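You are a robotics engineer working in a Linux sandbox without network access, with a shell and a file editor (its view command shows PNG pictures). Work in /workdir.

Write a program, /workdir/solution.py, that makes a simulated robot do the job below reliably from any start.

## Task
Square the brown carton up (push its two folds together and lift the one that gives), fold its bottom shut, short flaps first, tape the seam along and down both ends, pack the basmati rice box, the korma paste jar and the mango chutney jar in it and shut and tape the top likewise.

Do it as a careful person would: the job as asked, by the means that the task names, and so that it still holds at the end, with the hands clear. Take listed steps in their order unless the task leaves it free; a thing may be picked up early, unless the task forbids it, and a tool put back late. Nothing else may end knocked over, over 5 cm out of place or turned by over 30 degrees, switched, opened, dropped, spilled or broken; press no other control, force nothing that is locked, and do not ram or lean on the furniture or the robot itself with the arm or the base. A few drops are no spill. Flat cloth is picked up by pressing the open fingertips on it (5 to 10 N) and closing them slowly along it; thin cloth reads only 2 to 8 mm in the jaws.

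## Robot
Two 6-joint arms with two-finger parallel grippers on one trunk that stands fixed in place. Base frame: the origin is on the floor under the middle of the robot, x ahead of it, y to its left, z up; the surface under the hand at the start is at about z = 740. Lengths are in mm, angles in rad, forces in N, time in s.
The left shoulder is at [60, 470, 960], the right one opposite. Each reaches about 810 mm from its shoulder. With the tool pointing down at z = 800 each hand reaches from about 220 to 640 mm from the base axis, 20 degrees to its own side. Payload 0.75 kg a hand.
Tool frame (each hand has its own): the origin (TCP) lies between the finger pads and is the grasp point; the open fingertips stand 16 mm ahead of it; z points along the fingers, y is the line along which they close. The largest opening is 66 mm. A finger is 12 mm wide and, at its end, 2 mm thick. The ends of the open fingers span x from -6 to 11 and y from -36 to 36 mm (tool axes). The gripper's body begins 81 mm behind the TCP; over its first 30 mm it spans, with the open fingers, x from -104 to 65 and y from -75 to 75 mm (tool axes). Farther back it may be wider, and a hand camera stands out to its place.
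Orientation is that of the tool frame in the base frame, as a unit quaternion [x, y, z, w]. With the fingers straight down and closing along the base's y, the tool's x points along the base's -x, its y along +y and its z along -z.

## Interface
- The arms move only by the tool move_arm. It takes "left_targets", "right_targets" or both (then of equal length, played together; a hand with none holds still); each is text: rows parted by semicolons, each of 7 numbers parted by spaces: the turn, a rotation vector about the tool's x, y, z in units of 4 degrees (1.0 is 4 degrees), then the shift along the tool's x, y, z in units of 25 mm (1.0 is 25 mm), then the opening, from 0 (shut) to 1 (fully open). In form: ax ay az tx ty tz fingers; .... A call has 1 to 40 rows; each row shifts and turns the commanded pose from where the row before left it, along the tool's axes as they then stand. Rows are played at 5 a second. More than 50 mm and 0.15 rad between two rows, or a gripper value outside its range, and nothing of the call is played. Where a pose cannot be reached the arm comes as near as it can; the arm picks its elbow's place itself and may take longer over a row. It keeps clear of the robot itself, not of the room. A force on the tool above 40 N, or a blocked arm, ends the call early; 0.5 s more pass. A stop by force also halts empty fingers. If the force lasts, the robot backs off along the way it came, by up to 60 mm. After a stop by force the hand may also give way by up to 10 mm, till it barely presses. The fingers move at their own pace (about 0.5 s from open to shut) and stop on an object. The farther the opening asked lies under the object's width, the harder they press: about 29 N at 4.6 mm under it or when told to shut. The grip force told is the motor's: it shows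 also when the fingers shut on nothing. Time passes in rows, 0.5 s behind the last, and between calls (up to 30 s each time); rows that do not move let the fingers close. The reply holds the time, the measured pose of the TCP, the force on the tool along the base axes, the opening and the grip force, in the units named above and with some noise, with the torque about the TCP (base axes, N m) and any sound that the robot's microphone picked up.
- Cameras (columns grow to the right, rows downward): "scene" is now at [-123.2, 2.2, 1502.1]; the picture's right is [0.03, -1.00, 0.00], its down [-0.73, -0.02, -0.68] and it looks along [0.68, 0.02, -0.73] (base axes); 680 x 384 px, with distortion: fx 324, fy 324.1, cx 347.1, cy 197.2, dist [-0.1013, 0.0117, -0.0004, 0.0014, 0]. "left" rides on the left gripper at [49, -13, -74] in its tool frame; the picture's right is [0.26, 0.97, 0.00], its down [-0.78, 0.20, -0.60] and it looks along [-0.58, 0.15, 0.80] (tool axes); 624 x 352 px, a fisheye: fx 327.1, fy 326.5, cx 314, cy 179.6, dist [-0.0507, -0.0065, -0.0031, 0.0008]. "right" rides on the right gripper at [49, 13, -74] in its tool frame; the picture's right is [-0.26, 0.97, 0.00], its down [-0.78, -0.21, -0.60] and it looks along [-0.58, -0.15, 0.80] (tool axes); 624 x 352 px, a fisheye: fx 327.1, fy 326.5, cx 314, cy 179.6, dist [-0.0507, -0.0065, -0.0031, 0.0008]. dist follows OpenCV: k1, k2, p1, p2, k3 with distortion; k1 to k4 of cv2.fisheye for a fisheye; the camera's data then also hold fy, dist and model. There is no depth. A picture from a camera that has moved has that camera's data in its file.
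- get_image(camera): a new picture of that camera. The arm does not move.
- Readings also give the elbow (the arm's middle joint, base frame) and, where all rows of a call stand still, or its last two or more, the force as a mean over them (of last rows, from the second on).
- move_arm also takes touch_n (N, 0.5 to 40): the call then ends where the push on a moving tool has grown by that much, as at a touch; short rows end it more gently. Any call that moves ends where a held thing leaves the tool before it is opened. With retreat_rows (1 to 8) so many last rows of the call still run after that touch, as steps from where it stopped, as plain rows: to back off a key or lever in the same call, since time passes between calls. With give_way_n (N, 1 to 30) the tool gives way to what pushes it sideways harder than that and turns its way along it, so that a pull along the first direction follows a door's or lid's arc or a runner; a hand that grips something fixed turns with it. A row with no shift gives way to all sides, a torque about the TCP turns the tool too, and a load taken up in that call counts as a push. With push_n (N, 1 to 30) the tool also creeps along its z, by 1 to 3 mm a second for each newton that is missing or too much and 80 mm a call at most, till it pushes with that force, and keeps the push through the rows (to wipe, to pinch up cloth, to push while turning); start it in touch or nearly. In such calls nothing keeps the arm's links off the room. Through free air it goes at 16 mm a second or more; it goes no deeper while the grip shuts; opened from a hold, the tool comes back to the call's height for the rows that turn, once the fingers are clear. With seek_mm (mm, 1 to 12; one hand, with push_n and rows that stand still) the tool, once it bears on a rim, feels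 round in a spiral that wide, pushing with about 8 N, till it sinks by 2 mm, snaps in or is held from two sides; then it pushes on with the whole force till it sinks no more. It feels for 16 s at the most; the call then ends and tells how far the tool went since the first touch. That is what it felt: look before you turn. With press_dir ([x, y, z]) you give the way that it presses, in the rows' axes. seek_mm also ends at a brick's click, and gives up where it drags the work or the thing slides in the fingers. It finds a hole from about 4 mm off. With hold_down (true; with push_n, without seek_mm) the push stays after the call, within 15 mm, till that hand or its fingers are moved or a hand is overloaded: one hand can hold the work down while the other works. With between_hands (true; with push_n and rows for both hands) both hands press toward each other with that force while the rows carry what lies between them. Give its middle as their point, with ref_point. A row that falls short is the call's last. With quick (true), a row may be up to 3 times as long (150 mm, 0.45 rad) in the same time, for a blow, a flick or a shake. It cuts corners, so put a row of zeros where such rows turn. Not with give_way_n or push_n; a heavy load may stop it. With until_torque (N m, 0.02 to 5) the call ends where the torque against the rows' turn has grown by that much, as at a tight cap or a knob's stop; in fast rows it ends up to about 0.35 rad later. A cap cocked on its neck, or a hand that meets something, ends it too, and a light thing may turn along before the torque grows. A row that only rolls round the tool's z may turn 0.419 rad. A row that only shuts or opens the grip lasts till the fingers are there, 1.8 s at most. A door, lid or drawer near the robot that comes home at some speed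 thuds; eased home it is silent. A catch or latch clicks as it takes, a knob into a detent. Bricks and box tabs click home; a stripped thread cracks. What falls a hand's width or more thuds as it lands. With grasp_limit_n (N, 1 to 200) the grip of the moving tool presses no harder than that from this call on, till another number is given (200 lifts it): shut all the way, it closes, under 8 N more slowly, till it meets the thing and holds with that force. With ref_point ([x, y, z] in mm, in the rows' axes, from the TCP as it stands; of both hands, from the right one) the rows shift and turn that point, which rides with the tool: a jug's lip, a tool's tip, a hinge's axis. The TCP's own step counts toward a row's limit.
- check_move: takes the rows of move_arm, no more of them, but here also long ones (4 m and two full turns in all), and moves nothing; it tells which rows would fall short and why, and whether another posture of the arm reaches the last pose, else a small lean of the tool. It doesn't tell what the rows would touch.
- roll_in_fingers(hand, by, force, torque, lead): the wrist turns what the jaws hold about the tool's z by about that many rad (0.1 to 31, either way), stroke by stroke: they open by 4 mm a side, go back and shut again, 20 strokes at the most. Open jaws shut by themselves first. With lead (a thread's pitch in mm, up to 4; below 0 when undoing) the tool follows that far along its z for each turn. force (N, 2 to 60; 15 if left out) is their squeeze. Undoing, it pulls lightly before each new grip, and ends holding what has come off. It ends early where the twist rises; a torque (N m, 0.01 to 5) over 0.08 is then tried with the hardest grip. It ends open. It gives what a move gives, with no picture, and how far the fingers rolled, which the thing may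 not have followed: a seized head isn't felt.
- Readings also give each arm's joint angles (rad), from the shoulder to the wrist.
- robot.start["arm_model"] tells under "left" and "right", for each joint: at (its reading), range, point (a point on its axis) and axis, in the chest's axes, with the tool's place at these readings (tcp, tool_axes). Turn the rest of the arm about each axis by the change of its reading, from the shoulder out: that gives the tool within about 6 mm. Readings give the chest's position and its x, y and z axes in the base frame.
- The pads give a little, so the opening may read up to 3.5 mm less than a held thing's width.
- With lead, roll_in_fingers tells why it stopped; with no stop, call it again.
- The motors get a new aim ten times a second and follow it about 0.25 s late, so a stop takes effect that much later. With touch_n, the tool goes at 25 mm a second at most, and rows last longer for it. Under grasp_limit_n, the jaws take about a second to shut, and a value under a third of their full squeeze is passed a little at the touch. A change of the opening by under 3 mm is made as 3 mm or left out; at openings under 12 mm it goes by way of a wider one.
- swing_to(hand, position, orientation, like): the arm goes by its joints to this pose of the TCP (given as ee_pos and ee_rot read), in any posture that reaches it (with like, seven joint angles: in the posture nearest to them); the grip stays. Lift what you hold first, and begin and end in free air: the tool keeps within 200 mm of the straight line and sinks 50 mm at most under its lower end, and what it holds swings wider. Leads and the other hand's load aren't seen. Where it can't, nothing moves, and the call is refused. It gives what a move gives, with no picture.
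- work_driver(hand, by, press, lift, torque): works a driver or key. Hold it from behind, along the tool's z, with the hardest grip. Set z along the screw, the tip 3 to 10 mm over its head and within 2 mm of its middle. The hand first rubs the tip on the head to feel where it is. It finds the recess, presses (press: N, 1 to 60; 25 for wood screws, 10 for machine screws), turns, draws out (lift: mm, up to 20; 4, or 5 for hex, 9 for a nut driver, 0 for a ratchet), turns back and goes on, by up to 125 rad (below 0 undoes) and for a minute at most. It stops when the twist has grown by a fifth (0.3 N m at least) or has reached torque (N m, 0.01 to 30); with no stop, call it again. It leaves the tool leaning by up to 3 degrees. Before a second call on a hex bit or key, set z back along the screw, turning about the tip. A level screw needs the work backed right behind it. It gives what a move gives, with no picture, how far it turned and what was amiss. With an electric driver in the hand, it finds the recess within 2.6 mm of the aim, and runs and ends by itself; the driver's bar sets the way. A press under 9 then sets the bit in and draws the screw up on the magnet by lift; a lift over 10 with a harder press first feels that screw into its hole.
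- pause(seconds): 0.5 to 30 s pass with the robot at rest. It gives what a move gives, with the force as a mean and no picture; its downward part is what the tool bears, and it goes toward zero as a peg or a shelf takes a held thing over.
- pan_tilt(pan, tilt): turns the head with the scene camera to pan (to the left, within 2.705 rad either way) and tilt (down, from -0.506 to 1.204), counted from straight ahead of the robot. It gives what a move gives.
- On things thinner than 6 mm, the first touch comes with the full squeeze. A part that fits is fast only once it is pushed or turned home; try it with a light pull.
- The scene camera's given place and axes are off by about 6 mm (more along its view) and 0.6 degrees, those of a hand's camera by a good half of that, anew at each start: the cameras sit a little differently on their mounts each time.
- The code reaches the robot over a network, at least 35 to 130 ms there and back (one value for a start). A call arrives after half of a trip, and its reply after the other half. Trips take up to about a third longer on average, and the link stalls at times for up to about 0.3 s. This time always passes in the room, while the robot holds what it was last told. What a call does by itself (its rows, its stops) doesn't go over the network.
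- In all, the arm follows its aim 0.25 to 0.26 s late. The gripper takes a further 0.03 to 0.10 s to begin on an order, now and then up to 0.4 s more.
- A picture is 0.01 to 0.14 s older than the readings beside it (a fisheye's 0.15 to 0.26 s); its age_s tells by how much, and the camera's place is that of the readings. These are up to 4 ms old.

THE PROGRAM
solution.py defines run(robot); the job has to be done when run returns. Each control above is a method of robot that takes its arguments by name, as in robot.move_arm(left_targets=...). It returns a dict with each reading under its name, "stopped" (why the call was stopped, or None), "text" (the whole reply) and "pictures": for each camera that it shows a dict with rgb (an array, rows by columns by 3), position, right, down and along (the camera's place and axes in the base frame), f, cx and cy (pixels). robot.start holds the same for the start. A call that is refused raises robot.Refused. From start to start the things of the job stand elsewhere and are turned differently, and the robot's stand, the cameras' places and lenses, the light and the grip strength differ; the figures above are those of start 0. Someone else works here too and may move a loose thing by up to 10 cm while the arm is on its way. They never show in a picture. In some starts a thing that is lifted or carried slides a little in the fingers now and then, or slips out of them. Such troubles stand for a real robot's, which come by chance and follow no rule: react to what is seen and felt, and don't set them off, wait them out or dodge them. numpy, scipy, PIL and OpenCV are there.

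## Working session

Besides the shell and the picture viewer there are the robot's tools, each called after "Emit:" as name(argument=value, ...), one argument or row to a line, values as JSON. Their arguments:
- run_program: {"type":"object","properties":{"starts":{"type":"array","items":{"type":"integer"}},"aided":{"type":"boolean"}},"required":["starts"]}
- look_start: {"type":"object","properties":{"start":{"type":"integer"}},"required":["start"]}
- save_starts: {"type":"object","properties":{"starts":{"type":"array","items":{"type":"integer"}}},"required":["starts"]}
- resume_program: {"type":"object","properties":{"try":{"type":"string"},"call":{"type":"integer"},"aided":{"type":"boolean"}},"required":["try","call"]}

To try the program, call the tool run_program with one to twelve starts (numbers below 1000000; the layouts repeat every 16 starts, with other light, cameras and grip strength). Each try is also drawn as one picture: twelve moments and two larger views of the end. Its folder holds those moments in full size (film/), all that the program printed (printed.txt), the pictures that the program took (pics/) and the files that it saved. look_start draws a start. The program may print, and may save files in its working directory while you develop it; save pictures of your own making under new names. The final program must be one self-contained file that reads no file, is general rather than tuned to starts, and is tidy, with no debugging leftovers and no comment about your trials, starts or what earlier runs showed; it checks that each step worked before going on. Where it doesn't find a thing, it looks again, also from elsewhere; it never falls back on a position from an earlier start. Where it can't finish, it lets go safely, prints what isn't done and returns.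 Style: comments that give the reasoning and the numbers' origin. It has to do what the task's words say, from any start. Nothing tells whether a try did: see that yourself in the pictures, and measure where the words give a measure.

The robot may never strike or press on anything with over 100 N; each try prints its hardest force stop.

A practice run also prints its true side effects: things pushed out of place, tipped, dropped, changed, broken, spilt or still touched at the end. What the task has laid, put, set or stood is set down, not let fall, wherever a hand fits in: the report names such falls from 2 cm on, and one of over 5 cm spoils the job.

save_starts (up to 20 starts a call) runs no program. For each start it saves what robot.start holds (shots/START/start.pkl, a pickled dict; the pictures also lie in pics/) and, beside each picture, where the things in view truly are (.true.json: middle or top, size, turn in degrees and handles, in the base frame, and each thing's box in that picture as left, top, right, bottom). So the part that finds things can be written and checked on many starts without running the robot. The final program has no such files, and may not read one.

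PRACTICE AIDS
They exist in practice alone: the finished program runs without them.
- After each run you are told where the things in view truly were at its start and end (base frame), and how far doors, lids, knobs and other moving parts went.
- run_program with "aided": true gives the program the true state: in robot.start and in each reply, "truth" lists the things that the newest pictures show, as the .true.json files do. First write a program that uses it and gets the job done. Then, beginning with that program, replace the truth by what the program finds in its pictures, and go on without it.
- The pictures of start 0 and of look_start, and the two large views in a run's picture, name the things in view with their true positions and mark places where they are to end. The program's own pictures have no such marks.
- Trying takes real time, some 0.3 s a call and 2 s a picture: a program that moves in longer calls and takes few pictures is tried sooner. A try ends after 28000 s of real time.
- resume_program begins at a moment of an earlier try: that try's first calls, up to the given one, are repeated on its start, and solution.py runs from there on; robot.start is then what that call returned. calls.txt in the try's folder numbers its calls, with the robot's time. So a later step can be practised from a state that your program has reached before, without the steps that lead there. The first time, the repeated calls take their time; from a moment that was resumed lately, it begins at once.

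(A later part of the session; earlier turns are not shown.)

```bash
cd /workdir && sed -n 300,380p src/e_job.py; grep -n "arms.grip(" src/*.py; cat src/c_model.py; ls runs | tail -30
```

```text
        good = self.goods[name]
        if name in self.parked and norm(good.p - self.parked[name].p) < 25:
            return False
        return self.too_far(name) or (self.carton.stance == LYING and
                                      self.off_the_work(discs(name, good.p, good.yaw)).min() < JAR_RADIUS + 22)

    def parking(self, name, room):
        """The roomiest spot near the work, and outside it, where the hand can take the thing from straight above."""
        x, y = np.mgrid[260:620:8, 100:520:8]
        spots = np.stack([x.ravel(), y.ravel(), 0 * x.ravel()], 1).astype(float)
        reach = np.linalg.norm(spots - level(SHOULDER["left"]), axis=1)
        spots = spots[(reach > 235) & (reach < 550)]
        best = None
        for yaw in (90, 135, 0) if name == RICE else (0,):
            outside = np.min([self.off_the_work(disc) for disc in discs(name, spots, yaw)], 0) - JAR_RADIUS
            free = np.min([room(disc) for disc in discs(name, spots, yaw)], 0) - JAR_RADIUS
            cost = outside + 10 * np.maximum(0, 30 - free) + 40 * np.maximum(0, 36 - outside) + 1e5 * (free < 10)
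            if name in self.parked:
                # It did not get or stay there, so another spot is better.
                cost += 300 * (np.linalg.norm(spots - self.parked[name].p, axis=1) < 40)
            if best is None or cost.min() < best[0]:
                best = cost.min(), Good(spots[cost.argmin()], yaw)
        if best[0] >= 1e4:
            raise Setback(f"there is no room to put the {name} aside")
        return best[1]

    def beyond_grasp(self, name):
        """Leaned sideways by more than 26 degrees, the open jaws no longer fit over it."""
        with suppress(Setback):
            return abs(within_reach("left", self.grip_on(name, self.goods[name]), pivot=TIP * Z).axes[2, 1]) > sin(26)
        return True

    def draw_nearer(self, name, room):
        """Slides a good 80 mm toward the arm, along the roomiest way, by the fingertips pressed on its top."""
        arms, good = self.arms, self.goods[name]
        toward, middles = unit(level(SHOULDER["left"] - good.p)), np.array(discs(name, *good))
        way = max((turn(Z, spin) @ toward for spin in (0, 20, -20, 40, -40)),
                  key=lambda way: min(45, *room(middles + 40 * way), *room(middles + 80 * way)))
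        tip = level(middles[np.argmax(middles @ toward)]) + GOOD_TOP * Z

        def on_top(ahead, up):
            pose = Pose(tip + ahead * way + (up + TIP) * Z, tool_axes(-Z, toward), 0)
            return within_reach("left", pose, limit=FULL_STRETCH - 10, pivot=TIP * Z)

        self.handled, hover = name, on_top(0, 35)
        arms.swing({"left": on_top(40, 150)})
        arms.glide({"left": hover}, step=15, rest=1)
        arms.glide({"left": on_top(0, 0)}, step=5, rest=1)
        if arms.measured("left").p[2] < on_top(0, -8).p[2]:
            raise Setback(f"the {name} is not under the fingertips")
        arms.glide({"left": [on_top(80, 4), on_top(80, 130)]}, step=6)
        arms.put_at("left", HOME["left"])
        self.handled, self.goods[name] = None, good._replace(p=good.p + 70 * way)

    def make_room(self):
        name = min(filter(self.in_the_way, self.goods), key=lambda n: norm(self.goods[n].p - SHOULDER["left"]))
        room = self.eyes.room(name, self.goods)
        if self.beyond_grasp(name):
            return self.draw_nearer(name, room)
        spot = self.parking(name, room)
        lean, height = self.pick(name)
        # A leaned grip must keep its lean; turn it so that the wrist stays bent, off its singular straight.
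        plain = self.grip_on(name, spot)
        options = [Pose(plain.p, turn(Z, spin) @ plain.axes @ lean)
                   for spin in ((0, 180) if name == RICE else (0, 60, -60, 120, -120))]

        def awkward(pose):
            q = joints_for("left", pose)
            if q is None or (pose.p - 104 * pose.axes[:, 0])[0] < 200:
                return 1e3
            return abs(q[5]) / 10 + max(0, abs(q[5]) - 160) * 10 + max(0, 25 - q[4]) * 2

        self.parked[name] = spot
        self.put(Pose(spot.p + TABLE * Z, min(options, key=awkward).axes), height, TABLE + 175)
        self.goods[name] = spot
        self.arms.put_at("left", HOME["left"])

    # Each good's place (u, w), and where it is lowered, well clear of the others. The third of the
    # carton at the right end stays empty, for the right flap is creased through it.
    PLACES = {RICE: ((50, 0), (50, 0)), KORMA: ((12, -35), (-20, -20)), MANGO: ((12, 35), (-40, 24))}

src/e_job.py:210:        arms.grip({"left": 0})
src/e_job.py:577:        arms.grip({h: 0 for h in HANDS})
src/e_job.py:779:        arms.grip({"right": 0})
src/e_job.py:792:        arms.grip({"right": 0.8})
src/e_job.py:954:        arms.grip({"left": 44 / OPENING})
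src/e_job.py:1055:        arms.grip({"right": 0})

# ------------------------------------------------------------------------------------------------
# The things of the job, as measured
# ------------------------------------------------------------------------------------------------

HALF_LONG, HALF_SHORT, CARD = 110, 75, 3.5     # half the carton's inside, and the card's thickness
HALF_WALL, FLAP = 51, 76
SHORT_DROP = 4                                 # the short flaps hinge one card's thickness under the long ones
LYING, BOTTOM_UP, ON_SIDE, UPRIGHT = "lying", "bottom up", "on its side", "upright"
# Height of the upper long flaps' hinges: on its open top flaps, and on its shut bottom.
HINGE = {BOTTOM_UP: TABLE + 177, UPRIGHT: TABLE + 105}
SHUT = {BOTTOM_UP: (90,) * 4 + (0,) * 4, UPRIGHT: (90,) * 8}


class Carton(namedtuple("Carton", "stance frame shear flaps")):
    """Shear is the angle at the left fold: 2 when flat, 90 when square.

    Flaps are the bottom's left, right, front and back, then the top's: 0 in line with the wall,
    90 shut. The frame is at the middle of the lowest wall when lying, else at the carton's middle.
    """


Good = namedtuple("Good", "p yaw")
RICE, KORMA, MANGO = "rice box", "korma jar", "mango jar"
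GOODS = (RICE, KORMA, MANGO)
RICE_HALF, JAR_RADIUS, LID_RADIUS = (52.5, 23), 27, 22
GOOD_TOP, LYING_HALF = TABLE + 66, 33          # all three are equally high


def discs(name, middle, yaw):
    """Middles of the jar-sized discs that cover a thing: the rice box counts as three in a row."""
    return [middle + along * heading(yaw) for along in ((-32, 0, 32) if name == RICE else (0,))]


class Gun(Frame):
    """The tape gun on its side, w running from the handle toward the roller. Flipped, with its side plate up, it is mirrored."""

    def __init__(self, centre, psi, flipped=False):
        super().__init__(centre, psi)
        self.flipped, self.u = flipped, -self.u if flipped else self.u


HANDLE_U, HANDLE_W, HANDLE_HALF, HANDLE_TOP = -17, (-156, -30), 11, TABLE + 44
HANDLE_END, NOSE = -130, 152                   # w of the hindmost grip and of the roller's front
ROLL = (10, 38)                                # (u, w) of the roll's axle
# The right hand holds the handle with its fingers leaned toward the roller, which is then here in the tool's axes.
GUN_LEAN = 45
ROLLER, ROLLER_AXLE, ROLLER_RADIUS = turn(Y, -GUN_LEAN) @ vec(186, 35, 12), turn(Y, -GUN_LEAN) @ Z, 13
SAG = 4                                        # the gun's nose droops by this angle, so it is gripped as much the other way
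LEANED = turn(Z, 180) @ DOWN @ turn(Y, GUN_LEAN + SAG)
TWIST = 7                                      # pressed on a wall, the gun twists in the jaws by this angle
TAPE_DOWN = 52                                 # the roller's way down each end; the tape reaches some 15 mm farther
164_start140
164_start141
164_start142
164_start143
164_start144
164_start145
164_start146
164_start147
164_start148
164_start149
164_start150
164_start151
165_start149
166_start149
167_start149
168_start149
169_start149
170_start149
171_start149
171_start152
171_start153
171_start154
171_start155
171_start156
171_start157
171_start158
171_start159
171_start160
171_start161
171_start162
```

```bash
cd /workdir && cat bld; cat st; cat sl; cat dev/over.py | head -150
```

```text
#!/usr/bin/env python3
# bld [stop=step] [patience=N] [last=N] [loud=step:level,...] [from=run@call] [x=extra.py] [final]
import sys,glob,os,py_compile
a=dict(x.split('=',1) if '=' in x else (x,1) for x in sys.argv[1:])
src=''.join(open(f).read() for f in sorted(glob.glob('/workdir/src/*.py')))
if 'final' not in a:
    res=None
    if 'from' in a:
        res=[(os.path.basename(sorted(glob.glob(f'/workdir/runs/{r}*'))[0]),int(c)) for r,c in (x.split('@') for x in a['from'].split(','))]
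    loud={k:int(v) for k,v in (x.split(':') for x in a.get('loud','').split(',') if x)}
    src+=f"\nRESUME={res!r}; STOP={a.get('stop')!r}; PATIENCE={int(a.get('patience',3))}; LAST={int(a.get('last',99))}; LOUD={loud!r}\n"+open('/workdir/dev/over.py').read()
    if 'x' in a: src+=open(a['x']).read()
open('/workdir/solution.py','w').write(src); py_compile.compile('/workdir/solution.py',doraise=True)
#!/bin/bash
# st [run] : steps and failures of each start
n=${1:-$(ls /workdir/runs | sort | tail -1 | cut -c1-3)}
for d in $(ls -d /workdir/runs/${n}_* | sort -V); do echo "## $(basename $d) $(grep '^== ' $d/log.txt | awk '{printf "%s ", substr($2,1,1)~/[0-9]/ ? $2 ":" $3 : $2}' | sed 's/fold_//g; s/_bottom//g; s/make_room/room/g; s/tidy_gun/g/g; s/note_tape/ok/g')"; grep "thud\|^!!\|EYE-OFF\|LOW$2" $d/log.txt | sed 's/stopped in //; s/the force on the tool passed its limit at//; s/ (the readings are.*::/ ::/; s/; the commanded pose is now the measured one//; s/play:[0-9]* < glide:[0-9]* < //; s/\(carton[a-z_]*\) .*err \(.*\) true.*EYE-OFF/\1 EYE-OFF \2/' | awk '/LOW/{if(l++>1)next} /EYE-OFF/{if(e++>2)next} 1' | cut -c1-${W:-150}; done
#!/bin/bash
# sl start step [laststep] [run]: log of these steps
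n=${4:-$(ls /workdir/runs | sort | tail -1 | cut -c1-3)}
awk -v a=$2 -v b=${3:-$2} '/^== [0-9]/{f=($2>=a&&$2<=b)} f' /workdir/runs/${n}_start$1/log.txt | grep -v '^  File\|^Trace\|^ *$\|^    [a-z]' | sed 's/\[ \+/[/g; s/  \+/ /g; s/ lw=90//; s/ t0//; s/ w0.0//g' | cut -c1-${W:-165}

# ---------------- development overlay ----------------
import os, pickle, sys, traceback, time
np.set_printoptions(precision=1, suppress=True, linewidth=220)
TRUTH = {}; FRESH = set(); N = [0]
def _short(n): return n.replace('brown carton ', '')
_call = Arms.call
def call(self, control, **k):
    N[0] += 1
    try: r = _call(self, control, **k)
    except Setback:
        N[0] -= 1; raise
    if control in ('get_image', 'move_arm') and r.get('truth'): FRESH.clear()
    for t in r.get('truth', []):
        TRUTH[_short(t['name'])] = t
        if control in ('get_image', 'move_arm'): FRESH.add(_short(t['name']))
    for l in r['text'].split('\n'):
        if not l.startswith(('time', 'left_', 'right_', 'chest', 'head pan', 'taken', 'stops so far', 'left joints allow', 'right joints allow', 'heard: rip')) or 'snap' in l or 'thud' in l: print(f'    >>[{N[0]}]', l[:250])
    if control == 'get_image':
        c = k['camera']; os.makedirs('p', exist_ok=True); p = r['pictures'][c]
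        pickle.dump((p, r.get('truth'), {a: v for a, v in self.reply.items() if a not in ('pictures', 'truth')}, dict(NOTE)), open(f'p/{N[0]:03d}{c[0]}.pkl', 'wb'))
    elif VERBOSE[0] and control in ('move_arm', 'swing_to'):
        hs = [h for h in HANDS if h + '_targets' in k or k.get('hand') == h]
        print(f'  [{N[0]}]', *[f'{h[0]} {self.measured(h).p.round().astype(int)} e{(self.measured(h).p - self.aim[h].p).round().astype(int)} F{self.force(h).round().astype(int)} w{self.width(h)} |' for h in hs], (gun_brief(self, r) if JOB[0].gun_rest else brief()) if control == 'move_arm' else '')
        if VERBOSE[0] > 1:
            if VERBOSE[0] == 2 and 'tape' in LOUD and not (JOB[0].gun_rest and self.measured('right').p[1] > -300): return r
            NOTE.clear(); NOTE['what'] = 'film'; self.call('get_image', camera='scene')
            if JOB[0].gun_rest: print('        ', gun_brief(self, r))
            for c in ('right', 'left')[:VERBOSE[0] - 2]: self.call('get_image', camera=c)
    return r
Arms.call = call
VERBOSE = [0]; NOTE = {}
WALLS = ('left', 'right', 'front', 'back')
def angles(all=False):
    return ' '.join(''.join(w[0] for w in k.split()) + f"={TRUTH[k]['now']:.0f}" for k in sorted(FRESH) if 'now' in TRUTH[k] and 1.5 < abs(TRUTH[k]['now']) and (k == "left wall" or not 88 < TRUTH[k]["now"] < 92) and k not in ('back wall', 'right wall'))
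def gun_brief(a, r):
    j = JOB[0]; f = j.carton.frame; top = vec(0, 0, HINGE.get(j.carton.stance, 0) + 2); m = a.measured('right')
    return f'est {(j.roller_at(f) - top).round().astype(int)}' + (f' true {(f.local(true_roller(TRUTH, m.axes)) - top).round().astype(int)}' if 'red tape gun' in FRESH else '') + ' RIP' * r['text'].replace('grip', '').count('rip')
def brief():
    try: c = true_carton(TRUTH, FRESH, JOB[0].carton)
    except Exception: c = None
    return (f"({c.frame.c[0]:.0f},{c.frame.c[1]:.0f}) {wrap(c.frame.psi):.0f} t{NOTE['tilt']:.0f} " if c else '') + angles()
def true_carton(T, fresh, guess=None):
    sh = next((f(T[k]['now']) for k, f in (('left wall', lambda a: a), ('right wall', lambda a: a), ('back wall', lambda a: 180 - a)) if k in fresh and 'now' in T[k]), T['left wall']['now'] if 'left wall' in T else guess.shear if guess else 90)
    d = vec(-sin(sh), -cos(sh), 0)
    mid = {'front': -76.75 * d, 'back': 76.75 * d, 'left': 111.75 * Y, 'right': -111.75 * Y}
    if sh < 60:
        o = -75 * d; n = vec(-cos(sh), sin(sh), 0); e = 3.5 * X
        mid = {'front': o, 'back': -o - e, 'left': 110 * Y - e, 'right': -110 * Y}
    A, B = [], []
    for s in WALLS:
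        k = 'brown carton' if s == 'front' else s + ' wall'
        if k in fresh: A.append(mid[s]); B.append(T[k]['centre'])
        for end, z in (('bottom', -1), ('top', 1)):
            k = f'{s} {end} flap'
            if k in fresh: A.append(mid[s] + z * Z * (51 if s in ('front', 'back') else 47)); B.append(T[k]['pivot'])
    if 'brown carton' in fresh and 'inside' in fresh:
        C = vec(*T['brown carton']['centre']); y = heading(T['brown carton']['yaw']); y = y * np.sign(y @ (guess.frame.u if guess else Y))
        A += [mid['front'] + vec(-76.5, 0, -45), mid['front'] + 100 * Y]; B += [T['inside']['top'], C + 100 * y]
    if len(A) < 3: return None
    A, B = np.array(A), np.array(B, float); R = Rotation.align_vectors(B - B.mean(0), A - A.mean(0))[0].as_matrix(); c = B.mean(0) - R @ A.mean(0)
    st = max(((LYING, -R[2, 0]), (ON_SIDE, R[2, 0]), (UPRIGHT, R[2, 2]), (BOTTOM_UP, -R[2, 2]), ('end', abs(R[2, 1]))), key=lambda x: x[1])
    if st[0] == LYING: c = c + R @ mid['front']
    flaps = tuple(T[k]['now'] if k in T else (guess.flaps[i] if guess else 0) for i, k in enumerate(f'{s} {e} flap' for e in ('bottom', 'top') for s in WALLS))
    out = Carton(st[0], Frame(c, bearing(R[:, 1]) - 90), sh, flaps); NOTE['tilt'] = np.degrees(np.arccos(min(1, st[1]))); NOTE['z'] = c[2]
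    return out
def tell(c): return f'{c.stance} {c.frame.c[:2]} psi {wrap(c.frame.psi):.1f} sh {c.shear:.0f} flaps {np.round(c.flaps).astype(int)}'
TNAME = {RICE: 'basmati rice box', KORMA: 'korma paste jar', MANGO: 'mango chutney jar'}
def true_gun(T):
    g = T['red tape gun']; return Frame(g['centre'], g['yaw'])
def true_roller(T, axes):
    g = T['red tape gun']; C = vec(*g['centre']); e = unit(C - g['handles'][0]); up = -(axes @ turn(Y, -GUN_LEAN))[:, 2]
    gz = unit(up - e * (e @ up)); gx = turn(gz, -10.36) @ e
    return C + 138 * gx - 55 * np.cross(gz, gx)
def after(cls, name, report, what=None):
    old = getattr(cls, name)
    def new(s, *a, **k):
        NOTE.clear(); NOTE.update(what=what or name, args=plain(a)); t = time.process_time()
        r = old(s, *a, **k)
        try: print(f'   [{N[0]}] {name} {time.process_time() - t:.1f}s:', report(r, *a, **k))
        except Exception as x: print(f'   [{N[0]}] {name}: (no report: {x!r})')
        return r
    new.__name__ = name; setattr(cls, name, new)
def plain(o):
    if type(o).__name__ in ('Pose', 'Carton', 'Good'): return {'_t': type(o).__name__, 'a': plain(tuple(o))}
    if isinstance(o, Frame): return {'_t': 'Frame', 'a': (o.c, o.psi)}
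    if type(o) in (list, tuple): return type(o)(map(plain, o))
    if type(o) is dict: return {k: plain(v) for k, v in o.items()}
    return o
def r_carton(c, guess, *a):
    t = true_carton(TRUTH, FRESH, guess) if TRUTH else None
    if t is None: return tell(c)
    pickle.dump((t.stance, t.frame.c, t.frame.psi, t.shear, t.flaps, NOTE['tilt'], NOTE['z']), open(f'p/{N[0]:03d}.true', 'wb'))
    d = t.frame.local(c.frame.c)[:2]; dpsi = wrap(c.frame.psi - t.frame.psi); bad = norm(d) > 12 or abs(dpsi) > 4 or abs(c.shear - t.shear) > 8 or c.stance != t.stance
    return f"{tell(c)} | err {d} {dpsi:.1f} true {t.stance if t.stance != c.stance else ''} sh {t.shear:.0f} {np.round(t.flaps).astype(int)} tilt {NOTE['tilt']:.0f}" + (' EYE-OFF' if bad else '')
def r_good(n, g):
    t = TRUTH.get(TNAME[n]); return f'{n[0]} {g.p} {g.yaw:.0f}' + (f" err {(g.p - t['centre'])[:2]} {wrap(g.yaw - t['yaw'], 180) if n == RICE else 0:.0f} z {t['centre'][2]:.0f} tilt {t.get('tilt')}" if t else '')
def r_gun(g, *a):
    t = true_gun(TRUTH) if 'red tape gun' in TRUTH else None
    return f'{g.c[:2]} {g.psi:.0f}' + (f' err {(g.c - t.c)[:2]} {wrap(g.psi - t.psi):.0f}' if t else '')
def r_roller(r, guess, *a):
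    m = JOB[0].arms.measured('right'); G = turn(Y, GUN_LEAN); f = JOB[0].carton.frame
    return f'{G @ r} guess {G @ guess} at {f.local(m.p + m.axes @ r)}' + (f' true {f.local(true_roller(TRUTH, m.axes))}' if 'red tape gun' in FRESH else '')
after(Eyes, 'calibrate', lambda r, c: ' '.join(map(str, [*JOB[0].arms.offsets.values(), *JOB[0].eyes.mounts.values()])), 'calib')
after(Eyes, 'carton', r_carton); after(Eyes, 'carton_by_hands', r_carton); after(Eyes, 'carton_under_hand', lambda r, h, c: c.frame.local(r.c)[:2])
after(Eyes, 'goods', lambda r, *a: ' | '.join(r_good(n, g) for n, g in r.items()))
after(Eyes, 'good_under_hand', lambda r, n, g: r_good(n, r), 'good'); after(Eyes, 'room', lambda *a: '')
after(Eyes, 'gun', r_gun); after(Eyes, 'gun_under_hand', r_gun, 'gun hover'); after(Eyes, 'roller', r_roller); after(Eyes, 'tape_on', lambda r, c: r)
_find = Eyes.find
def find(s, what, hand, detect, least, view=None):
    def told(v):
        r = detect(v); print(f'      {what} score {r[0]:.2f}' + (' LOW' if r[0] < least else '')); return r
    return _find(s, what, hand, told, least, view)
Eyes.find = find
import warnings; warnings.simplefilter("ignore")
JOB = []
def save(job):
    os.makedirs('state', exist_ok=True); a = job.arms
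    pickle.dump(plain(dict(job={k: v for k, v in vars(job).items() if k not in ('arms', 'eyes')}, aim=a.aim, cal=(a.offsets, job.eyes.mounts), i=STEP[0], T=TRUTH,
                           reply={k: v for k, v in a.reply.items() if k != 'pictures'})), open(f'state/{N[0]}.pkl', 'wb')); STEP[1] = N[0]
STEP = [0, 0]
class Enough(Exception): pass
_to_do, _count, _back = Job.to_do, Job.count, Job.stand_back
def to_do(s): save(s); print(f'-- @{N[0]}'); return _to_do(s)
def count(s, name):
    if name != 'setback':
        STEP[0] += 1
        if name == STOP or STEP[0] > LAST: raise Enough
        VERBOSE[0] = LOUD.get(name, 1); print(f'== {STEP[0]} {name} @{STEP[1]} t={s.arms.reply["time"]:.0f} real {time.time() - T0:.0f}')
    elif s.tries[name] >= PATIENCE: raise GiveUp('patience')
    return _count(s, name)
def where(): return ' < '.join(f'{f.name}:{f.lineno}' for f in traceback.extract_tb(sys.exc_info()[2])[::-1] if f.name not in ('new', 'call', 'go_on', 'work', 'run', 'find'))
def stand_back(s):
    print(f'!! [{N[0]}] {sys.exc_info()[1]} :: {where()}')
    NOTE.clear(); NOTE['what'] = 'film'; s.arms.call('get_image', camera='scene'); _back(s)
Job.to_do, Job.count, Job.stand_back = to_do, count, stand_back
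def revive(o):
    if isinstance(o, dict): return globals()[o['_t']](*map(revive, o['a'])) if '_t' in o else {k: revive(v) for k, v in o.items()}
    if type(o) in (list, tuple): return type(o)(map(revive, o))
    return o
def run(robot):
    old = sys.stdout; sys.stdout = open('log.txt', 'w', buffering=1)
    job = Job(robot); JOB.append(job)
    try:
        if RESUME:
            st, n = min(((revive(pickle.load(open(f'/workdir/runs/{r}/state/{c}.pkl', 'rb'))), c) for r, c in RESUME), key=lambda x: abs(x[0]['reply']['time'] - robot.start.get('time', 0)))
            vars(job).update(st['job']); job.arms.aim = st['aim']; job.arms.offsets, job.eyes.mounts = st['cal']; STEP[0] = st['i']; TRUTH.update(st['T']); N[0] = n; job.arms.reply = st['reply']
            job.tries = Counter(job.tries); job.tries['setback'] = 0; job.go_on(lost=True)
        else: job.work()
        print('== done @', N[0], f'real {time.time() - T0:.0f}')
```

```bash
cd /workdir && grep -n "^== " runs/171_start162/log.txt | sed -n 8,16p; W=190 ./sl 162 11 11 171 | head -30; echo; for s in 152 154 155; do n=$(grep "^== .* tip_over" runs/171_start$s/log.txt | head -1 | awk '{print $2}'); W=150 ./sl $s $n $n 171 | sed -n 5,11p; echo; done
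```

```text
149:== 8 open_up @133 t=236 real 317
175:== 9 stand_up @158 t=278 real 362
198:== 10 fold_short_bottom @177 t=311 real 393
227:== 11 fold_long_bottom @204 t=409 real 515
240:== 12 tape @213 t=438 real 540
311:== 13 tidy_gun @280 t=583 real 754
320:== 14 note_tape @282 t=593 real 763
324:== 15 tip_over @287 t=593 real 764
338:== 16 set_upright @298 t=621 real 792
== 11 fold_long_bottom @204 t=409 real 515
 [206] l [323 146 1025] e[-2 4 -7] F[-5 5 0] | r [251 -244 1030] e[0 -1 -2] F[0 0 3] | (363,-55) 58 lbf=99 lw=87 rbf=100
 [207] l [394 58 987] e[0 2 -4] F[0 -1 4] | r [323 -161 989] e[1 -3 -2] F[1 1 5] | (363,-54) 58 lbf=99 lw=87 rbf=100
 [208] carton_by_hands 0.3s: bottom up [358.9 -51.9] psi 58.5 sh 90 flaps [100 96 0 0 0 0 0 0] | err [4.5 0.3] 0.5 true sh 87 [99 100 -1 0 0 0 1 1] tilt 0
 [209] l [366 -12 933] e[18 10 6] F[3 3 12] | r [372 -82 933] e[3 -2 7] F[2 -2 15] | (365,-55) 58 ftf=2 lbf=99 lw=87 rbf=100
 [210] l [353 -5 978] e[-4 1 -26] F[1 -2 -6] | r [356 -98 984] e[-3 -1 -20] F[0 1 -5] | (354,-58) 61 bbf=48 fbf=48 rbf=94
 [211] l [298 86 1009] e[-1 -1 -13] F[6 -10 2] | r [291 -182 1013] e[0 0 -9] F[7 6 1] | (354,-58) 61 bbf=48 fbf=48 rbf=94
 [212] l [302 469 1056] e[3 382 34] F[7 0 3] | 
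 [213] r [302 -469 1056] e[11 -287 34] F[6 0 3] | 
-- @213
 carton score 912.70
 [214] carton 0.9s: bottom up [350.4 -54.6] psi 61.8 sh 90 flaps [90 90 48 48 0 0 0 0] | err [4.9 1.5] 0.9 true sh 90 [91 94 48 48 0 0 2 -1] tilt 0
 [215] tape_on 0.0s: (0, 0, 0)

 [311] l [216 -46 857] e[-20 3 -10] F[-8 17 5] | r [430 -180 851] e[15 -21 -15] F[19 1 -4] | (357,-62) 61 ftf=2 lw=87
 [312] l [259 13 930] e[-15 -3 -21] F[-3 -10 -2] | r [473 -120 943] e[20 -25 -8] F[-8 -12 -2] | (381,-41) 57 t11 lw=87
 [313] l [257 13 884] e[-16 -2 -8] F[-7 2 4] | r [470 -124 888] e[20 -23 -3] F[9 -2 4] | (383,-33) 57 lw=87
 [314] l [238 40 880] e[0 3 -13] F[2 -11 -4] | r [481 -125 886] e[-4 -2 -8] F[-14 -8 0] | (379,-26) 55 lw=87
 [315] l [197 138 962] e[1 -1 -8] F[2 -8 -2] | r [400 -192 957] e[0 1 -13] F[11 6 0] | (379,-25) 55 lw=87
 [316] l [299 470 1052] e[103 331 82] F[2 0 -6] | 
 [317] r [302 -468 1057] e[-98 -276 87] F[6 0 3] | 

 [278] l [215 -42 858] e[-21 2 -8] F[-8 16 6] | r [430 -174 851] e[15 -20 -15] F[20 1 -4] | (351,-52) 62 ftf=2 lw=87
 [279] l [258 18 931] e[-16 -3 -20] F[-3 -11 -4] | r [473 -113 941] e[19 -24 -10] F[-10 -10 -2] | (370,-37) 58 t21 lw=87
 [280] l [256 10 889] e[-18 -4 -2] F[-6 2 7] | r [469 -123 889] e[19 -23 -2] F[8 -4 6] | (368,-44) 57 t17 lw=87
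 [281] l [239 40 879] e[1 4 -14] F[3 -9 -4] | r [482 -125 885] e[-4 -2 -8] F[-16 -7 0] | (371,-26) 53 lw=87
 [282] l [195 138 964] e[-1 -1 -6] F[2 -10 -2] | r [400 -192 958] e[0 0 -12] F[12 5 0] | (371,-26) 53 lw=87
 [283] l [299 470 1053] e[103 331 83] F[-1 -2 -6] | 
 [284] r [303 -469 1057] e[-98 -277 87] F[7 0 3] | 

 [272] l [219 -48 857] e[-20 1 -9] F[-8 16 5] | r [432 -179 850] e[13 -21 -16] F[18 1 -4] | (359,-54) 62 ftf=2 lw=88 rbf=94
 [273] l [262 13 931] e[-14 -2 -20] F[-3 -10 -3] | r [475 -117 942] e[19 -23 -9] F[-8 -11 -2] | (383,-31) 58 t9 lw=87 rbf=93
 [274] l [258 12 884] e[-16 -2 -7] F[-7 2 4] | r [469 -122 885] e[19 -22 -7] F[10 -2 5] | (382,-26) 58 lw=87 rbf=93
 [275] l [238 38 880] e[0 2 -13] F[3 -9 -4] | r [482 -124 885] e[-4 -1 -8] F[-13 -7 -1] | (378,-19) 56 lw=87 rbf=93
 [276] l [196 138 963] e[0 -1 -7] F[2 -9 -2] | r [400 -192 957] e[-1 0 -13] F[12 6 -1] | (378,-19) 56 lw=87 rbf=93
 [277] l [299 470 1052] e[103 331 82] F[2 0 -6] | 
 [278] r [302 -468 1056] e[-98 -276 86] F[7 1 2] | 
```

```bash
cd /workdir && W=190 ./sl 162 15 16 171 | head -40; ls runs/171_start162/film runs/171_start162/p | head -60 | tr '\n' ' '
```

```text
== 15 tip_over @287 t=593 real 764
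 [289] l [168 69 1011] e[0 4 -6] F[0 8 -1] | r [357 -250 1011] e[-3 -3 -6] F[-8 -4 -1] | (354,-59) 61 lw=89 rbf=94
 [290] l [195 -39 863] e[-1 2 -3] F[-1 -1 4] | r [448 -183 862] e[0 -2 -4] F[3 0 3] | (354,-59) 61 lw=89 rbf=94
 [291] carton_by_hands 0.3s: bottom up [353. -56.5] psi 61.6 sh 90 flaps [90 90 90 90 0 0 0 0] | err [2.1 1.2] 0.6 true sh 89 [92 94 90 90 0 0 1 0] tilt 0
 [292] l [209 -58 857] e[-21 1 -9] F[-8 17 3] | r [427 -182 851] e[14 -20 -15] F[18 1 -4] | (350,-66) 63 ftf=2 lw=89 rbf=94
 [293] l [265 8 936] e[-1 2 -15] F[3 -13 -2] | r [447 -99 942] e[-3 -3 -9] F[-14 -8 -3] | (403,18) 62 lw=89 rbf=93
 [294] l [270 11 896] e[-3 -4 5] F[0 -4 8] | r [449 -98 895] e[-1 2 4] F[2 1 10] | (412,25) 58 t3 btf=3 ftf=27 lw=89 rbf=93
 [295] l [258 37 898] e[20 0 5] F[12 -14 6] | r [455 -93 897] e[-30 30 4] F[-19 -4 8] | (415,32) 58 ftf=26 ltf=-39 lw=89 rbf=93 rtf=-7
 [296] l [197 138 963] e[0 0 -7] F[1 -8 -1] | r [399 -191 957] e[-1 1 -13] F[11 5 0] | (453,29) 50 ftf=11 ltf=-15 lw=89 rbf=93
 [297] l [299 470 1052] e[103 331 82] F[2 0 -4] | 
 [298] r [302 -469 1056] e[-98 -277 86] F[7 -1 3] | 
-- @298
 carton score 384.62
 [299] carton 0.5s: on its side [445.5 32.3] psi 50.2 sh 90 flaps [90 90 90 90 0 0 0 0] | err [7.6 -1.6] 0.3 true sh 89 [92 93 90 90 -15 0 11 1] tilt 0
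== 16 set_upright @298 t=621 real 792
 [300] r [342 -94 996] e[-1 -3 -4] F[1 0 4] w65.6 | (453,29) 50 ftf=11 ltf=-15 lw=89 rbf=93
 [301] r [346 -89 909] e[0 -1 -3] F[2 1 4] w65.6 | (452,29) 50 ftf=11 ltf=-15 lw=89 rbf=93
 [302] carton_by_hands 0.3s: on its side [445.5 32.3] psi 50.2 sh 90 flaps [90 90 90 90 0 0 0 0] | err [7.5 -1.9] 0.3 true sh 89 [92 93 90 90 -15 0 11 1] tilt 0
 [303] r [374 -56 893] e[-3 -5 -7] F[-6 -5 2] w65.6 | (452,29) 50 ftf=11 ltf=-15 lw=89 rbf=93
 [304] r [375 -52 897] e[-2 -2 -3] F[-6 -6 4] w14.8 | (458,35) 49 ftf=3 ltf=-15 lw=89 rbf=93
set_upright: the right hand cannot reach [403. -18. 1005.]
!! [304] the right hand cannot reach [403. -18. 1005.] :: within_reach:196 < pose:2268 < set_upright:2280
 [306] l [298 470 1053] e[-2 0 -7] F[5 0 -3] | (458,35) 49 ftf=3 ltf=-15 lw=89 rbf=93
 [307] r [374 -53 896] e[-1 -1 -4] F[1 1 2] w32.9 | (458,35) 49 ftf=8 ltf=-15 lw=89 rbf=93
 [308] r [373 -54 1019] e[-1 -2 -21] F[0 0 -5] w32.9 | (458,34) 49 ftf=8 ltf=-15 lw=89 rbf=93
 [309] l [298 470 1053] e[-2 0 -7] F[2 -1 -3] | 
 [310] r [302 -468 1056] e[-72 -416 16] F[7 1 2] w32.9 | 
-- @310
 carton score 357.23
 [311] carton 1.2s: on its side [451.1 38.2] psi 49.8 sh 90 flaps [90 90 90 90 0 0 0 0] | err [7.7 -1.4] 0.9 true sh 89 [92 93 90 90 -15 0 8 1] tilt 0
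runs/171_start162/film: 00_0s.png 01_109s.png 02_277s.png 03_438s.png 04_539s.png 05_593s.png 06_656s.png 07_691s.png 08_715s.png 09_733s.png 10_756s.png 11_765s.png  runs/171_start162/p: 004.true 004s.pkl 005s.pkl 008l.pkl 009r.pkl 012l.pkl 013r.pkl 016l.pkl 017r.pkl 020l.pkl 021r.pkl 024l.pkl 025r.pkl 028l.pkl 029r.pkl 032l.pkl 033r.pkl 036l.pkl 037r.pkl 040.true 040s.pkl 041s.pkl 042s.pkl 045l.pkl 046s.pkl 051.true 051s.pkl 052s.pkl 053s.pkl 056l.pkl 059l.pkl 061.true 061s.pkl 062s.pkl 063s.pkl 066l.pkl 084.true 084s.pkl 085s.pkl 086s.pkl 089l.pkl 106.true 106s.pkl 107s.pkl 108s.pkl 
```

```bash
cd /workdir && grep -n "^== " runs/171_start153/log.txt | sed -n 8,16p; n=$(grep "^== .* fold_short" runs/171_start153/log.txt | head -1 | awk '{print $2}'); W=190 ./sl 153 $n $((n+1)) 171 | head -50; n=$(grep "^== .* fold_short" runs/171_start154/log.txt | head -1 | awk '{print $2}'); W=190 ./sl 154 $n $n 171 | tail -18
```

```text
175:== 8 open_up @150 t=261 real 346
200:== 9 stand_up @174 t=302 real 386
218:== 10 fold_short_bottom @189 t=330 real 412
250:== 11 fold_long_bottom @216 t=396 real 508
265:== 12 fold_long_bottom @226 t=428 real 538
275:== 13 fold_long_bottom @232 t=434 real 546
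285:== 14 fold_long_bottom @238 t=438 real 551
295:== 15 fold_long_bottom @244 t=442 real 557
305:== 16 fold_long_bottom @250 t=446 real 562
== 10 fold_short_bottom @189 t=330 real 412
 [191] l [285 154 1022] e[-1 5 -6] F[-5 8 -4] w51.8 | r [271 -243 1023] e[-3 -2 -5] F[-4 -4 -3] w52.6 | (345,-47) 1 lw=42
 [192] l [348 59 1020] e[-1 0 -8] F[-10 13 -6] w51.8 | r [350 -162 1020] e[0 -2 -8] F[-7 -8 -3] w52.6 | (345,-47) 1 lw=42
 [193] carton_by_hands 0.8s: bottom up [350.1 -50.6] psi 0.5 sh 42 flaps [0 0 0 0 0 0 0 0] | err [-3.6 5.3] -0.7 true sh 42 [0 0 0 -1 -1 0 2 0] tilt 0
 [194] l [349 59 972] e[-1 0 -11] F[6 -9 3] w51.8 | r [349 -161 979] e[0 0 -4] F[0 0 3] w52.6 | (345,-47) 1 lw=42
 [195] l [349 60 971] e[-1 1 -12] F[0 1 -1] w2.2 | r [349 -161 978] e[0 0 -5] F[3 2 6] w2.5 | (345,-47) 2 lw=42
 [196] l [341 54 988] e[-11 -6 -13] F[4 -9 4] w2.5 | r [359 -167 993] e[7 -7 -8] F[1 -1 -1] w2.9 | (348,-54) 5 t1 lbf=2 lw=135
 [197] l [300 46 983] e[-2 0 -18] F[10 -15 3] w2.2 | r [408 -149 993] e[0 -3 -8] F[-8 -8 -5] w2.5 | (352,-50) 30 t1 lbf=3 lw=116
 [198] l [261 7 971] e[-4 -1 -3] F[2 -6 11] w2.2 | r [453 -108 978] e[2 1 -2] F[7 8 12] w2.5 | (354,-48) 61 ftf=7 lbf=2
 [199] carton_by_hands 0.5s: bottom up [352.5 -50.4] psi 60.0 sh 87 flaps [0 0 0 0 0 0 0 0] | err [0.7 -2.9] -0.6 true sh 90 [2 0 0 -1 -1 0 7 0] tilt 0
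 [200] l [263 9 971] e[-9 -3 -2] F[1 -6 12] w2.5 | r [453 -110 978] e[-2 1 -2] F[7 7 13] w2.5 | (355,-49) 59 lbf=2 lw=92
 [201] carton_by_hands 0.6s: bottom up [353.8 -50.6] psi 58.6 sh 89 flaps [0 0 0 0 0 0 0 0] | err [-0. -2.4] -0.5 true sh 92 [2 0 0 -1 -1 0 0 1] tilt 0
 [202] l [264 9 971] e[-14 -5 2] F[-2 -2 16] w2.5 | r [453 -110 978] e[6 -7 -2] F[8 4 14] w2.5 | (355,-48) 59 lbf=4 lw=92
 [203] r [397 -71 966] e[9 -10 -6] F[-9 -11 -1] w50.0 | (355,-51) 59 lbf=3 lw=92 rbf=62
 [204] r [397 -64 952] e[7 -6 -4] F[-10 -12 0] w47.2 | (355,-50) 59 lbf=3 lw=91 rbf=76
 [205] l [263 7 963] e[-1 -1 -5] F[-2 4 2] w39.2 | r [397 -65 952] e[0 0 -4] F[-8 -8 1] w46.8 | (355,-50) 59 lw=91 rbf=76
 [206] l [263 7 1025] e[-1 0 -12] F[-5 12 -5] w39.2 | (355,-50) 59 lw=91 rbf=76
 [207] l [177 139 1030] e[0 0 -7] F[2 -8 3] | (355,-50) 59 lw=91 rbf=76
 [208] l [213 34 990] e[-1 -1 -2] F[0 -2 5] | (355,-50) 59 lw=91 rbf=76
 [209] l [288 -12 965] e[-14 0 -3] F[-7 10 3] | (366,-62) 59 ftf=2 lbf=39 lw=87 rbf=78
 [210] l [303 -21 926] e[-1 -1 2] F[2 -4 9] | r [397 -74 913] e[-7 8 -8] F[10 13 6] | (366,-64) 58 ftf=2 lbf=97 lw=89 rbf=95
 >>[211] stopped in row 13 (left hand): the force on the tool passed its limit at 40 N (the readings are from after the stop); the commanded pose is now the measured one
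 [211] l [304 6 899] e[50 0 16] F[-4 7 0] | r [402 -56 902] e[-53 59 19] F[5 7 2] | (372,-43) 59 lbf=144 lw=92 rbf=103
fold_short_bottom: stopped in row 13 (left hand): the force on the tool passed its limit at 40 N (the readings are from after the stop); the commanded pose is now the measured one
!! [211] stopped in row 13 (left hand): the force on the tool passed its limit at 40 N (the readings are from after the stop); the commanded pose is now the measured one :: play:291 < glide:
 [213] l [304 7 1036] e[0 1 -4] F[-6 10 -6] | (372,-43) 60 lbf=82 lw=92 rbf=103
 [214] r [405 -60 1029] e[3 -4 -11] F[2 3 -5] | (373,-48) 59 lbf=82 lw=91 rbf=59
 [215] l [301 470 1057] e[-3 464 17] F[7 0 5] | 
 [216] r [301 -469 1056] e[-101 -414 16] F[6 1 4] | 
-- @216
 carton score 992.51
 [217] carton 13.9s: bottom up [372.3 -50.4] psi 59.1 sh 90 flaps [84 56 0 0 0 0 0 0] | err [-0.2 -2.2] -0.1 true sh 91 [82 59 0 1 -1 0 0 0] tilt 0
== 11 fold_long_bottom @216 t=396 real 508
 [218] l [335 146 1024] e[-3 5 -8] F[-4 5 -1] | r [264 -241 1029] e[0 -1 -3] F[1 0 4] | (373,-48) 59 lbf=82 lw=91 rbf=59
 [219] l [407 57 987] e[-1 0 -4] F[2 -1 4] | r [335 -158 987] e[-1 -1 -4] F[1 0 4] | (373,-48) 59 lbf=82 lw=91 rbf=59
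 [220] carton_by_hands 0.3s: bottom up [372.3 -51. ] psi 59.3 sh 90 flaps [84 56 0 0 0 0 0 0] | err [-0.9 -2.9] -0.1 true sh 91 [82 59 0 1 -1 0 0 0] tilt 0
 >>[221] stopped in row 14 (left hand): the arm was blocked; the commanded pose is now the measured one
 [221] l [439 52 979] e[77 73 52] F[4 -2 1] | r [385 -115 982] e[2 -35 56] F[5 2 4] | (410,-33) 59 bbf=2 fbf=8 lbf=82 lw=88 rbf=59
fold_long_bottom: stopped in row 14 (left hand): the arm was blocked; the commanded pose is now the measured one
!! [221] stopped in row 14 (left hand): the arm was blocked; the commanded pose is now the measured one :: play:291 < glide:305 < fold_long_bottom:1921
 [223] l [436 52 1028] e[-3 -1 -12] F[1 -1 -6] | (410,-33) 59 fbf=8 lbf=82 lw=88 rbf=59
 [224] r [385 -117 1028] e[-1 -2 -12] F[2 1 -6] | (392,-76) 53 t25 lbf=82 lw=88 rbf=59
 [225] l [302 469 1057] e[-137 417 17] F[8 0 2] | 
 [226] r [301 -469 1056] e[-84 -354 16] F[7 0 3] | 
-- @226
 carton score 336.61
 [227] carton 2.1s: bottom up [550.3 108.9] psi 92.4 sh 90 flaps [84 64 0 64 0 0 0 0] | err [-413.9 99.7] -42.3 true on its side sh 88 [81 59 0 1 -1 0 -1 1] tilt 30 EYE-OFF
 [166] carton_by_hands 0.6s: bottom up [362.2 -50.6] psi 58.0 sh 89 flaps [0 0 0 0 0 0 0 0] | err [-2.6 2.9] -0.6 true sh 92 [2 0 0 -1 -1 0 1 0] tilt 0
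 [167] l [267 7 973] e[-9 -2 2] F[2 -8 15] w2.3 | r [454 -112 980] e[7 -8 -2] F[14 8 13] w2.3 | (358,-52) 59 lbf=2 lw=92
 [168] r [407 -77 966] e[12 -13 -6] F[-10 -14 -3] w50.8 | (358,-51) 59 lbf=3 lw=91 rbf=57
 [169] r [410 -72 956] e[12 -13 0] F[5 0 7] w48.3 | (359,-51) 59 lbf=2 lw=91 rbf=68
 [170] l [268 8 968] e[1 1 -2] F[2 0 4] w39.3 | r [409 -72 953] e[-1 0 -2] F[-3 -1 3] w47.6 | (359,-51) 59 lw=91 rbf=71
 [171] l [268 8 1028] e[1 1 -9] F[-6 13 -6] w39.3 | (359,-51) 59 lw=91 rbf=71
 [172] l [185 138 1029] e[0 -1 -8] F[2 -9 2] | (359,-51) 59 lw=91 rbf=71
 [173] l [222 37 990] e[-2 1 -2] F[0 -1 4] | (359,-51) 59 lw=91 rbf=71
 [174] l [298 -14 963] e[-12 -3 -4] F[-7 9 2] | (362,-59) 59 ftf=3 lbf=52 lw=87 rbf=71
 [175] l [309 -21 925] e[-4 -1 1] F[-1 0 7] | r [409 -82 907] e[-3 0 -14] F[13 11 1] | (362,-54) 61 ftf=2 lbf=98 lw=88 rbf=111
 [176] l [293 12 885] e[30 5 2] F[19 -21 8] | r [419 -80 875] e[-44 35 -7] F[-23 -5 0] | (357,-38) 60 t1 btf=5 ftf=-2 lbf=150 lw=91 rbf=150
 [178] l [303 -12 931] e[0 1 -25] F[1 -1 -6] | r [418 -89 940] e[-3 -1 -16] F[-7 -6 -4] | (355,-47) 62 lw=88
 [179] l [254 84 1024] e[0 -1 -13] F[4 -11 2] | r [346 -165 1027] e[1 2 -10] F[8 9 3] | (355,-47) 62 lw=88
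 [180] l [302 470 1057] e[48 386 20] F[8 -1 2] | 
 [181] r [302 -469 1056] e[-43 -302 19] F[8 0 2] | 
-- @181
 carton score 938.71
 [182] carton 6.9s: bottom up [356.2 -45.6] psi 62.6 sh 86 flaps [92 92 0 0 0 0 0 0] | err [-0.6 1.6] 0.6 true sh 88 [91 91 -1 -1 -1 0 1 1] tilt 0
```

```bash
cd /workdir && sed -n 75,173p src/d3_carton.py; sed -n 555,600p src/e_job.py
```

```text
        for shear in {np.clip(carton.shear + mm * k, *shears) for k in (-0.4, -0.2, 0, 0.2, 0.4)}:
            places = around(carton.frame, mm, 0.35 * mm, (2, 2))
            scores = match(edges, carton._replace(shear=shear), places, field)
            options.append((scores.max(), shear, places[scores.argmax()]))
        score, shear, (x, y, psi, _) = max(options, key=lambda option: option[0])
        carton = carton._replace(frame=Frame((x, y), psi), shear=shear)
    return score, carton


def crossing(edges, carton, k):
    """How many mm of edge the picture shows across a flap's face: steps of brightness in a grid of 7 mm."""
    corner, beside, _, ahead = panels(carton)[4 + k]
    s, t = np.mgrid[0.06:0.94:20j, 0.13:0.87:10j].reshape(2, -1, 1)
    points = corner + s * (beside - corner) + t * (ahead - corner)
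    bright = edges.view.sample(edges.bright, carton.frame.at(*points.T[..., None]))
    bright = np.where(in_sight(carton, edges.view.eye, points), bright, np.nan).reshape(20, 10)
    # Shading and grain make steps of up to 6 per cent.
    return sum(np.nansum(np.interp(abs(np.diff(bright, axis=axis)), (0.06, 0.16), (0, 7))) for axis in (0, 1))


def fit_flaps(edges, carton, ranges):
    """Turns each flap within its range to where the picture fits best; a flap that doesn't show stays as expected.

    A line of sight meets the arc of a flap's edge twice, but only at the true angle is its face plain.
    """
    place = around(carton.frame, 0, 0, (0, 0))
    for k, (least, most) in reversed(ranges.items()):
        angles = np.arange(least, most + 1, 4)
        options = [carton._replace(flaps=(*carton.flaps[:k], angle, *carton.flaps[k + 1:])) for angle in angles]
        scores = [match(edges, option, place, edges.fine, 8)[0] - crossing(edges, option, k) for option in options]
        carton = options[np.argmax(scores - np.minimum(abs(angles - carton.flaps[k]) / 2, 20))]
    return carton


def search(edges, guess, mm, degrees, shears):
    """The best fit within so many mm and degrees of the guess, its shear within a range; gives its score, too."""
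    places = around(guess.frame, mm, degrees, (int(np.ceil(mm / 9)), int(np.ceil(degrees / 4))))
    found = []
    for shear in np.linspace(*shears, 1 + int(np.ptp(shears) / 5)):
        scores = match(edges, guess._replace(shear=shear), places, edges.coarse, 20)
        found += [(scores[i], shear, places[i]) for i in np.argsort(-scores)[:20]]
    starts = []
    for _, shear, (x, y, psi, _) in sorted(found, key=lambda option: -option[0]):
        frame = Frame((x, y), psi)
        if len(starts) < 4 and not any(frame.near(other.frame, 15, 6) and abs(shear - other.shear) < 8 for other in starts):
            starts.append(guess._replace(frame=frame, shear=shear))
    return max((refined(edges, start, shears) for start in starts), key=lambda option: option[0])


def located(edges, guess, mm, degrees):
    """The carton near the guess, or within so many mm and degrees of it if it clearly fits better there."""
    if max(guess.flaps[:2]) > 50:
        shears = 90, 90
    elif guess.shear < 5:
        shears = 2, 2
    else:
        shears = max(2, guess.shear - 20), guess.shear + 20
    score, carton = search(edges, guess, 27, 8, shears)
    if mm:
        _, far = search(edges, guess, mm, degrees, shears if degrees > 30 else (carton.shear,) * 2)
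        far_score, far = refined(edges, far, shears)
        if far_score > 1.1 * score + 15:
            return far_score, far
    return score, carton


def fit_short_flaps(edges, carton):
    """The bottom's short flaps at any angles. Folded, they hold the carton square, so each pair gets a fit of its own."""
    options = []
    for pair in product((0, 32, 64, 96), repeat=2):
        option = located(edges, carton._replace(flaps=(*pair, *carton.flaps[2:])), 0, 0)[1]
        option = fit_flaps(edges, option, {k: (angle - 16, angle + 12) for k, angle in enumerate(pair)})
        score, option = refined(edges, option, (option.shear - 4, option.shear + 4))
        options.append((score - crossing(edges, option, 0) - crossing(edges, option, 1), option))
    return max(options, key=lambda option: option[0])[1]


def offset_in(view, carton):
    """How far from its known place a hand's camera sees the carton."""
    edges, known = Edges(view), (*carton.frame.c[:2], carton.frame.psi, 0)
    _, place = climb(lambda places: match(edges, carton, places, edges.coarse, 6),
                     lattice(known, (28, 28, 0, 12), (7, 7, 0, 2)), (3, 3, 2, 4), 2)
    return (place - known)[[0, 1, 3]]


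def tape_down(view, carton, end):
    """How far the tape runs down an end wall (1: left, -1: right), as a strip more vivid than the card beside it."""
    w, depth = np.meshgrid(np.arange(-60, 61, 2), np.arange(14, 70, 2))
    wall = carton.frame.at(end * (HALF_LONG + CARD), w[..., None], HINGE[carton.stance] - depth[..., None])
    vivid = view.sample(tints(view), wall).sum(-1)
    taped = (vivid > np.percentile(vivid, 30, axis=1, keepdims=True) + 0.13).sum(1) >= 15
    return 12 + 2 * int(np.cumprod(taped).sum()) if taped[0] else 0


def tape_along(view, carton):
    """The share of the seam that has tape on both its sides. Glare changes the tape's hue, but it stays more vivid than card."""
    u, w = np.meshgrid(np.linspace(-100, 100, 41), (-4, 4, -52, 52), indexing="ij")
    vivid = view.sample(tints(view), carton.frame.at(u[..., None], w[..., None], HINGE[carton.stance] + 2)).sum(-1)
    return (vivid[:, :2].min(1) > max(0, *np.median(vivid[:, 2:], 0)) + 0.35).mean()
        opening = np.clip((HALF_SHORT + aside) * slope, 32, 52 if carton.shear < 60 else OPENING) / OPENING

        def plain(frame, shear, s, angle=0):
            jaws = heading(frame.psi + shear)
            return Pose(frame.at(s * HALF_LONG, 0, hinge + 70 * cos(angle))
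                        + s * (aside * np.cross(jaws, Z) - 70 * sin(angle) * jaws), tool_axes(-Z, jaws))

        # The way round that leaves the wrists free for the quarter turn of squaring up.
        spin = both(lambda h, s: plain(STANDING_AT, 42, s).axes.T @ either_way(h, plain(STANDING_AT, 42, s), 60).axes)

        def poses(frame, shear, up=0, flaps=(0, 0)):
            def pose(h, s):
                p, axes, _ = plain(frame, shear, s, flaps[HANDS.index(h)])
                return within_reach(h, Pose(p + up * Z, axes @ spin[h]), axes[:, 1])
            return both(pose)

        hover = poses(carton.frame, carton.shear, 45, carton.flaps)
        arms.come({h: pose.gripping(opening) for h, pose in hover.items()}, hinge + 115)
        self.confirm()
        arms.glide(poses(carton.frame, carton.shear, 0, carton.flaps), step=10, rest=1)
        if max(carton.flaps[:2]) > 5:
            arms.glide(poses(carton.frame, carton.shear), step=8, rest=1)
        arms.grip({h: 0 for h in HANDS})
        if min(map(arms.width, HANDS)) < 1.5:
            raise Setback("a short flap is not in the jaws")
        self.carton = carton._replace(flaps=(0,) * 8)
        return poses

    # The carton is moved this high above the table, on which the flaps that it stands on would catch and bend.
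    CLEAR = 18

    def steer(self, poses, heights):
        """Stands the pinched carton square on its place. The pads give in twist, so the eyes have the last word."""
        arms, aim, across = self.arms, WORK, WORK.psi + 93
        for _ in range(4):
            arms.glide({h: [arms.raised(h, over.p[2]), over, over.shifted(Z * (heights[h] + 2 - over.p[2]))]
                        for h, over in poses(aim, across - aim.psi, self.CLEAR).items()}, step=8, spin=3, rest=1)
            frame = self.look_past_hands(frame=WORK, shear=90)
            if frame.near(WORK, 7, 2) and abs(self.carton.shear - 90) < 2.5:
                break
            aim = Frame(aim.c + WORK.c - frame.c, aim.psi + WORK.psi - frame.psi)
            across += WORK.psi - frame.psi + 0.7 * (90 - self.carton.shear)

    def square(self):
        """Card springs back, so the corners are bent as far past square as they go."""
        arms, poses = self.arms, self.pinch_short_flaps()
```

```bash
cd /workdir && for f in runs/1[3-7]*/log.txt; do awk '/^== [0-9]+ fold_short/{f=1;next} f&&/\] carton [0-9]/{print; f=0} /^!!/{f=0}' $f; done | sed 's/.*flaps \[ *\([0-9]*\) *\([0-9]*\).*true.*\[ *\([0-9-]*\) *\([0-9-]*\).*/\1 \2 \3 \4/' | awk '{m=$1<$2?$1:$2; t=$3<$4?$3:$4; print m, t}' | sort -n | uniq -c | tr '\n' ';'; sed -n 380,400p src/e_job.py
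```

```text
      1 [237] 1.8s:;      1 4 1;      2 16 100;      1 16 102;      1 16 97;      2 16 98;      2 20 15;      1 20 16;      1 20 17;      2 20 99;      1 36 34;      1 44 33;      1 56 56;      1 60 58;      1 64 63;      2 88 87;      2 88 88;     13 88 90;     17 88 91;      1 88 94;      3 92 90;      7 92 91;      2 92 92;      2 92 93;      2 92 95;      6 92 96;      1 92 97;      4 96 100;      3 96 101;      1 96 90;      1 96 92;      1 96 93;      9 96 96;      4 96 97;      4 96 98;      5 96 99;      3 100 100;      3 100 101;      2 100 102;      1 100 104;      1 100 105;      1 100 97;      3 100 99;
    def pack(self):
        name, frame = next(iter(self.goods)), self.carton.frame
        if not self.in_carton(self.goods[name].p):
            _, height = self.pick(name)
            (u, w), entry = self.PLACES[name]
            # The gripper's long side points to the carton's middle.
            grip = Pose(frame.at(u, w, TABLE + 2 * CARD + height), tool_axes(-Z, frame.u * np.sign(w or 1)))
            foot = (either_way("left", grip, 0) if name == RICE else grip).shifted(-height * Z)
            self.put(foot, height, TABLE + 275, frame.at(*entry, 0) - level(foot.p))
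            self.arms.put_at("left", HOME["left"])
        self.packed.append(name)

    # --- squaring up ---------------------------------------------------------------------------

    @staticmethod
    def at_folds(frame, shear=0, push=0, gap=0, up=0, jaws=13):
        """Fingertips at the lying carton's folds, pushing them together with so many N.

        Each hand stands on the table with one corner of its fingertips, and is leaned so that the
        opposite corner is as high as the crease: 3.5 mm at the left fold, 8.7 mm at the right one.
```

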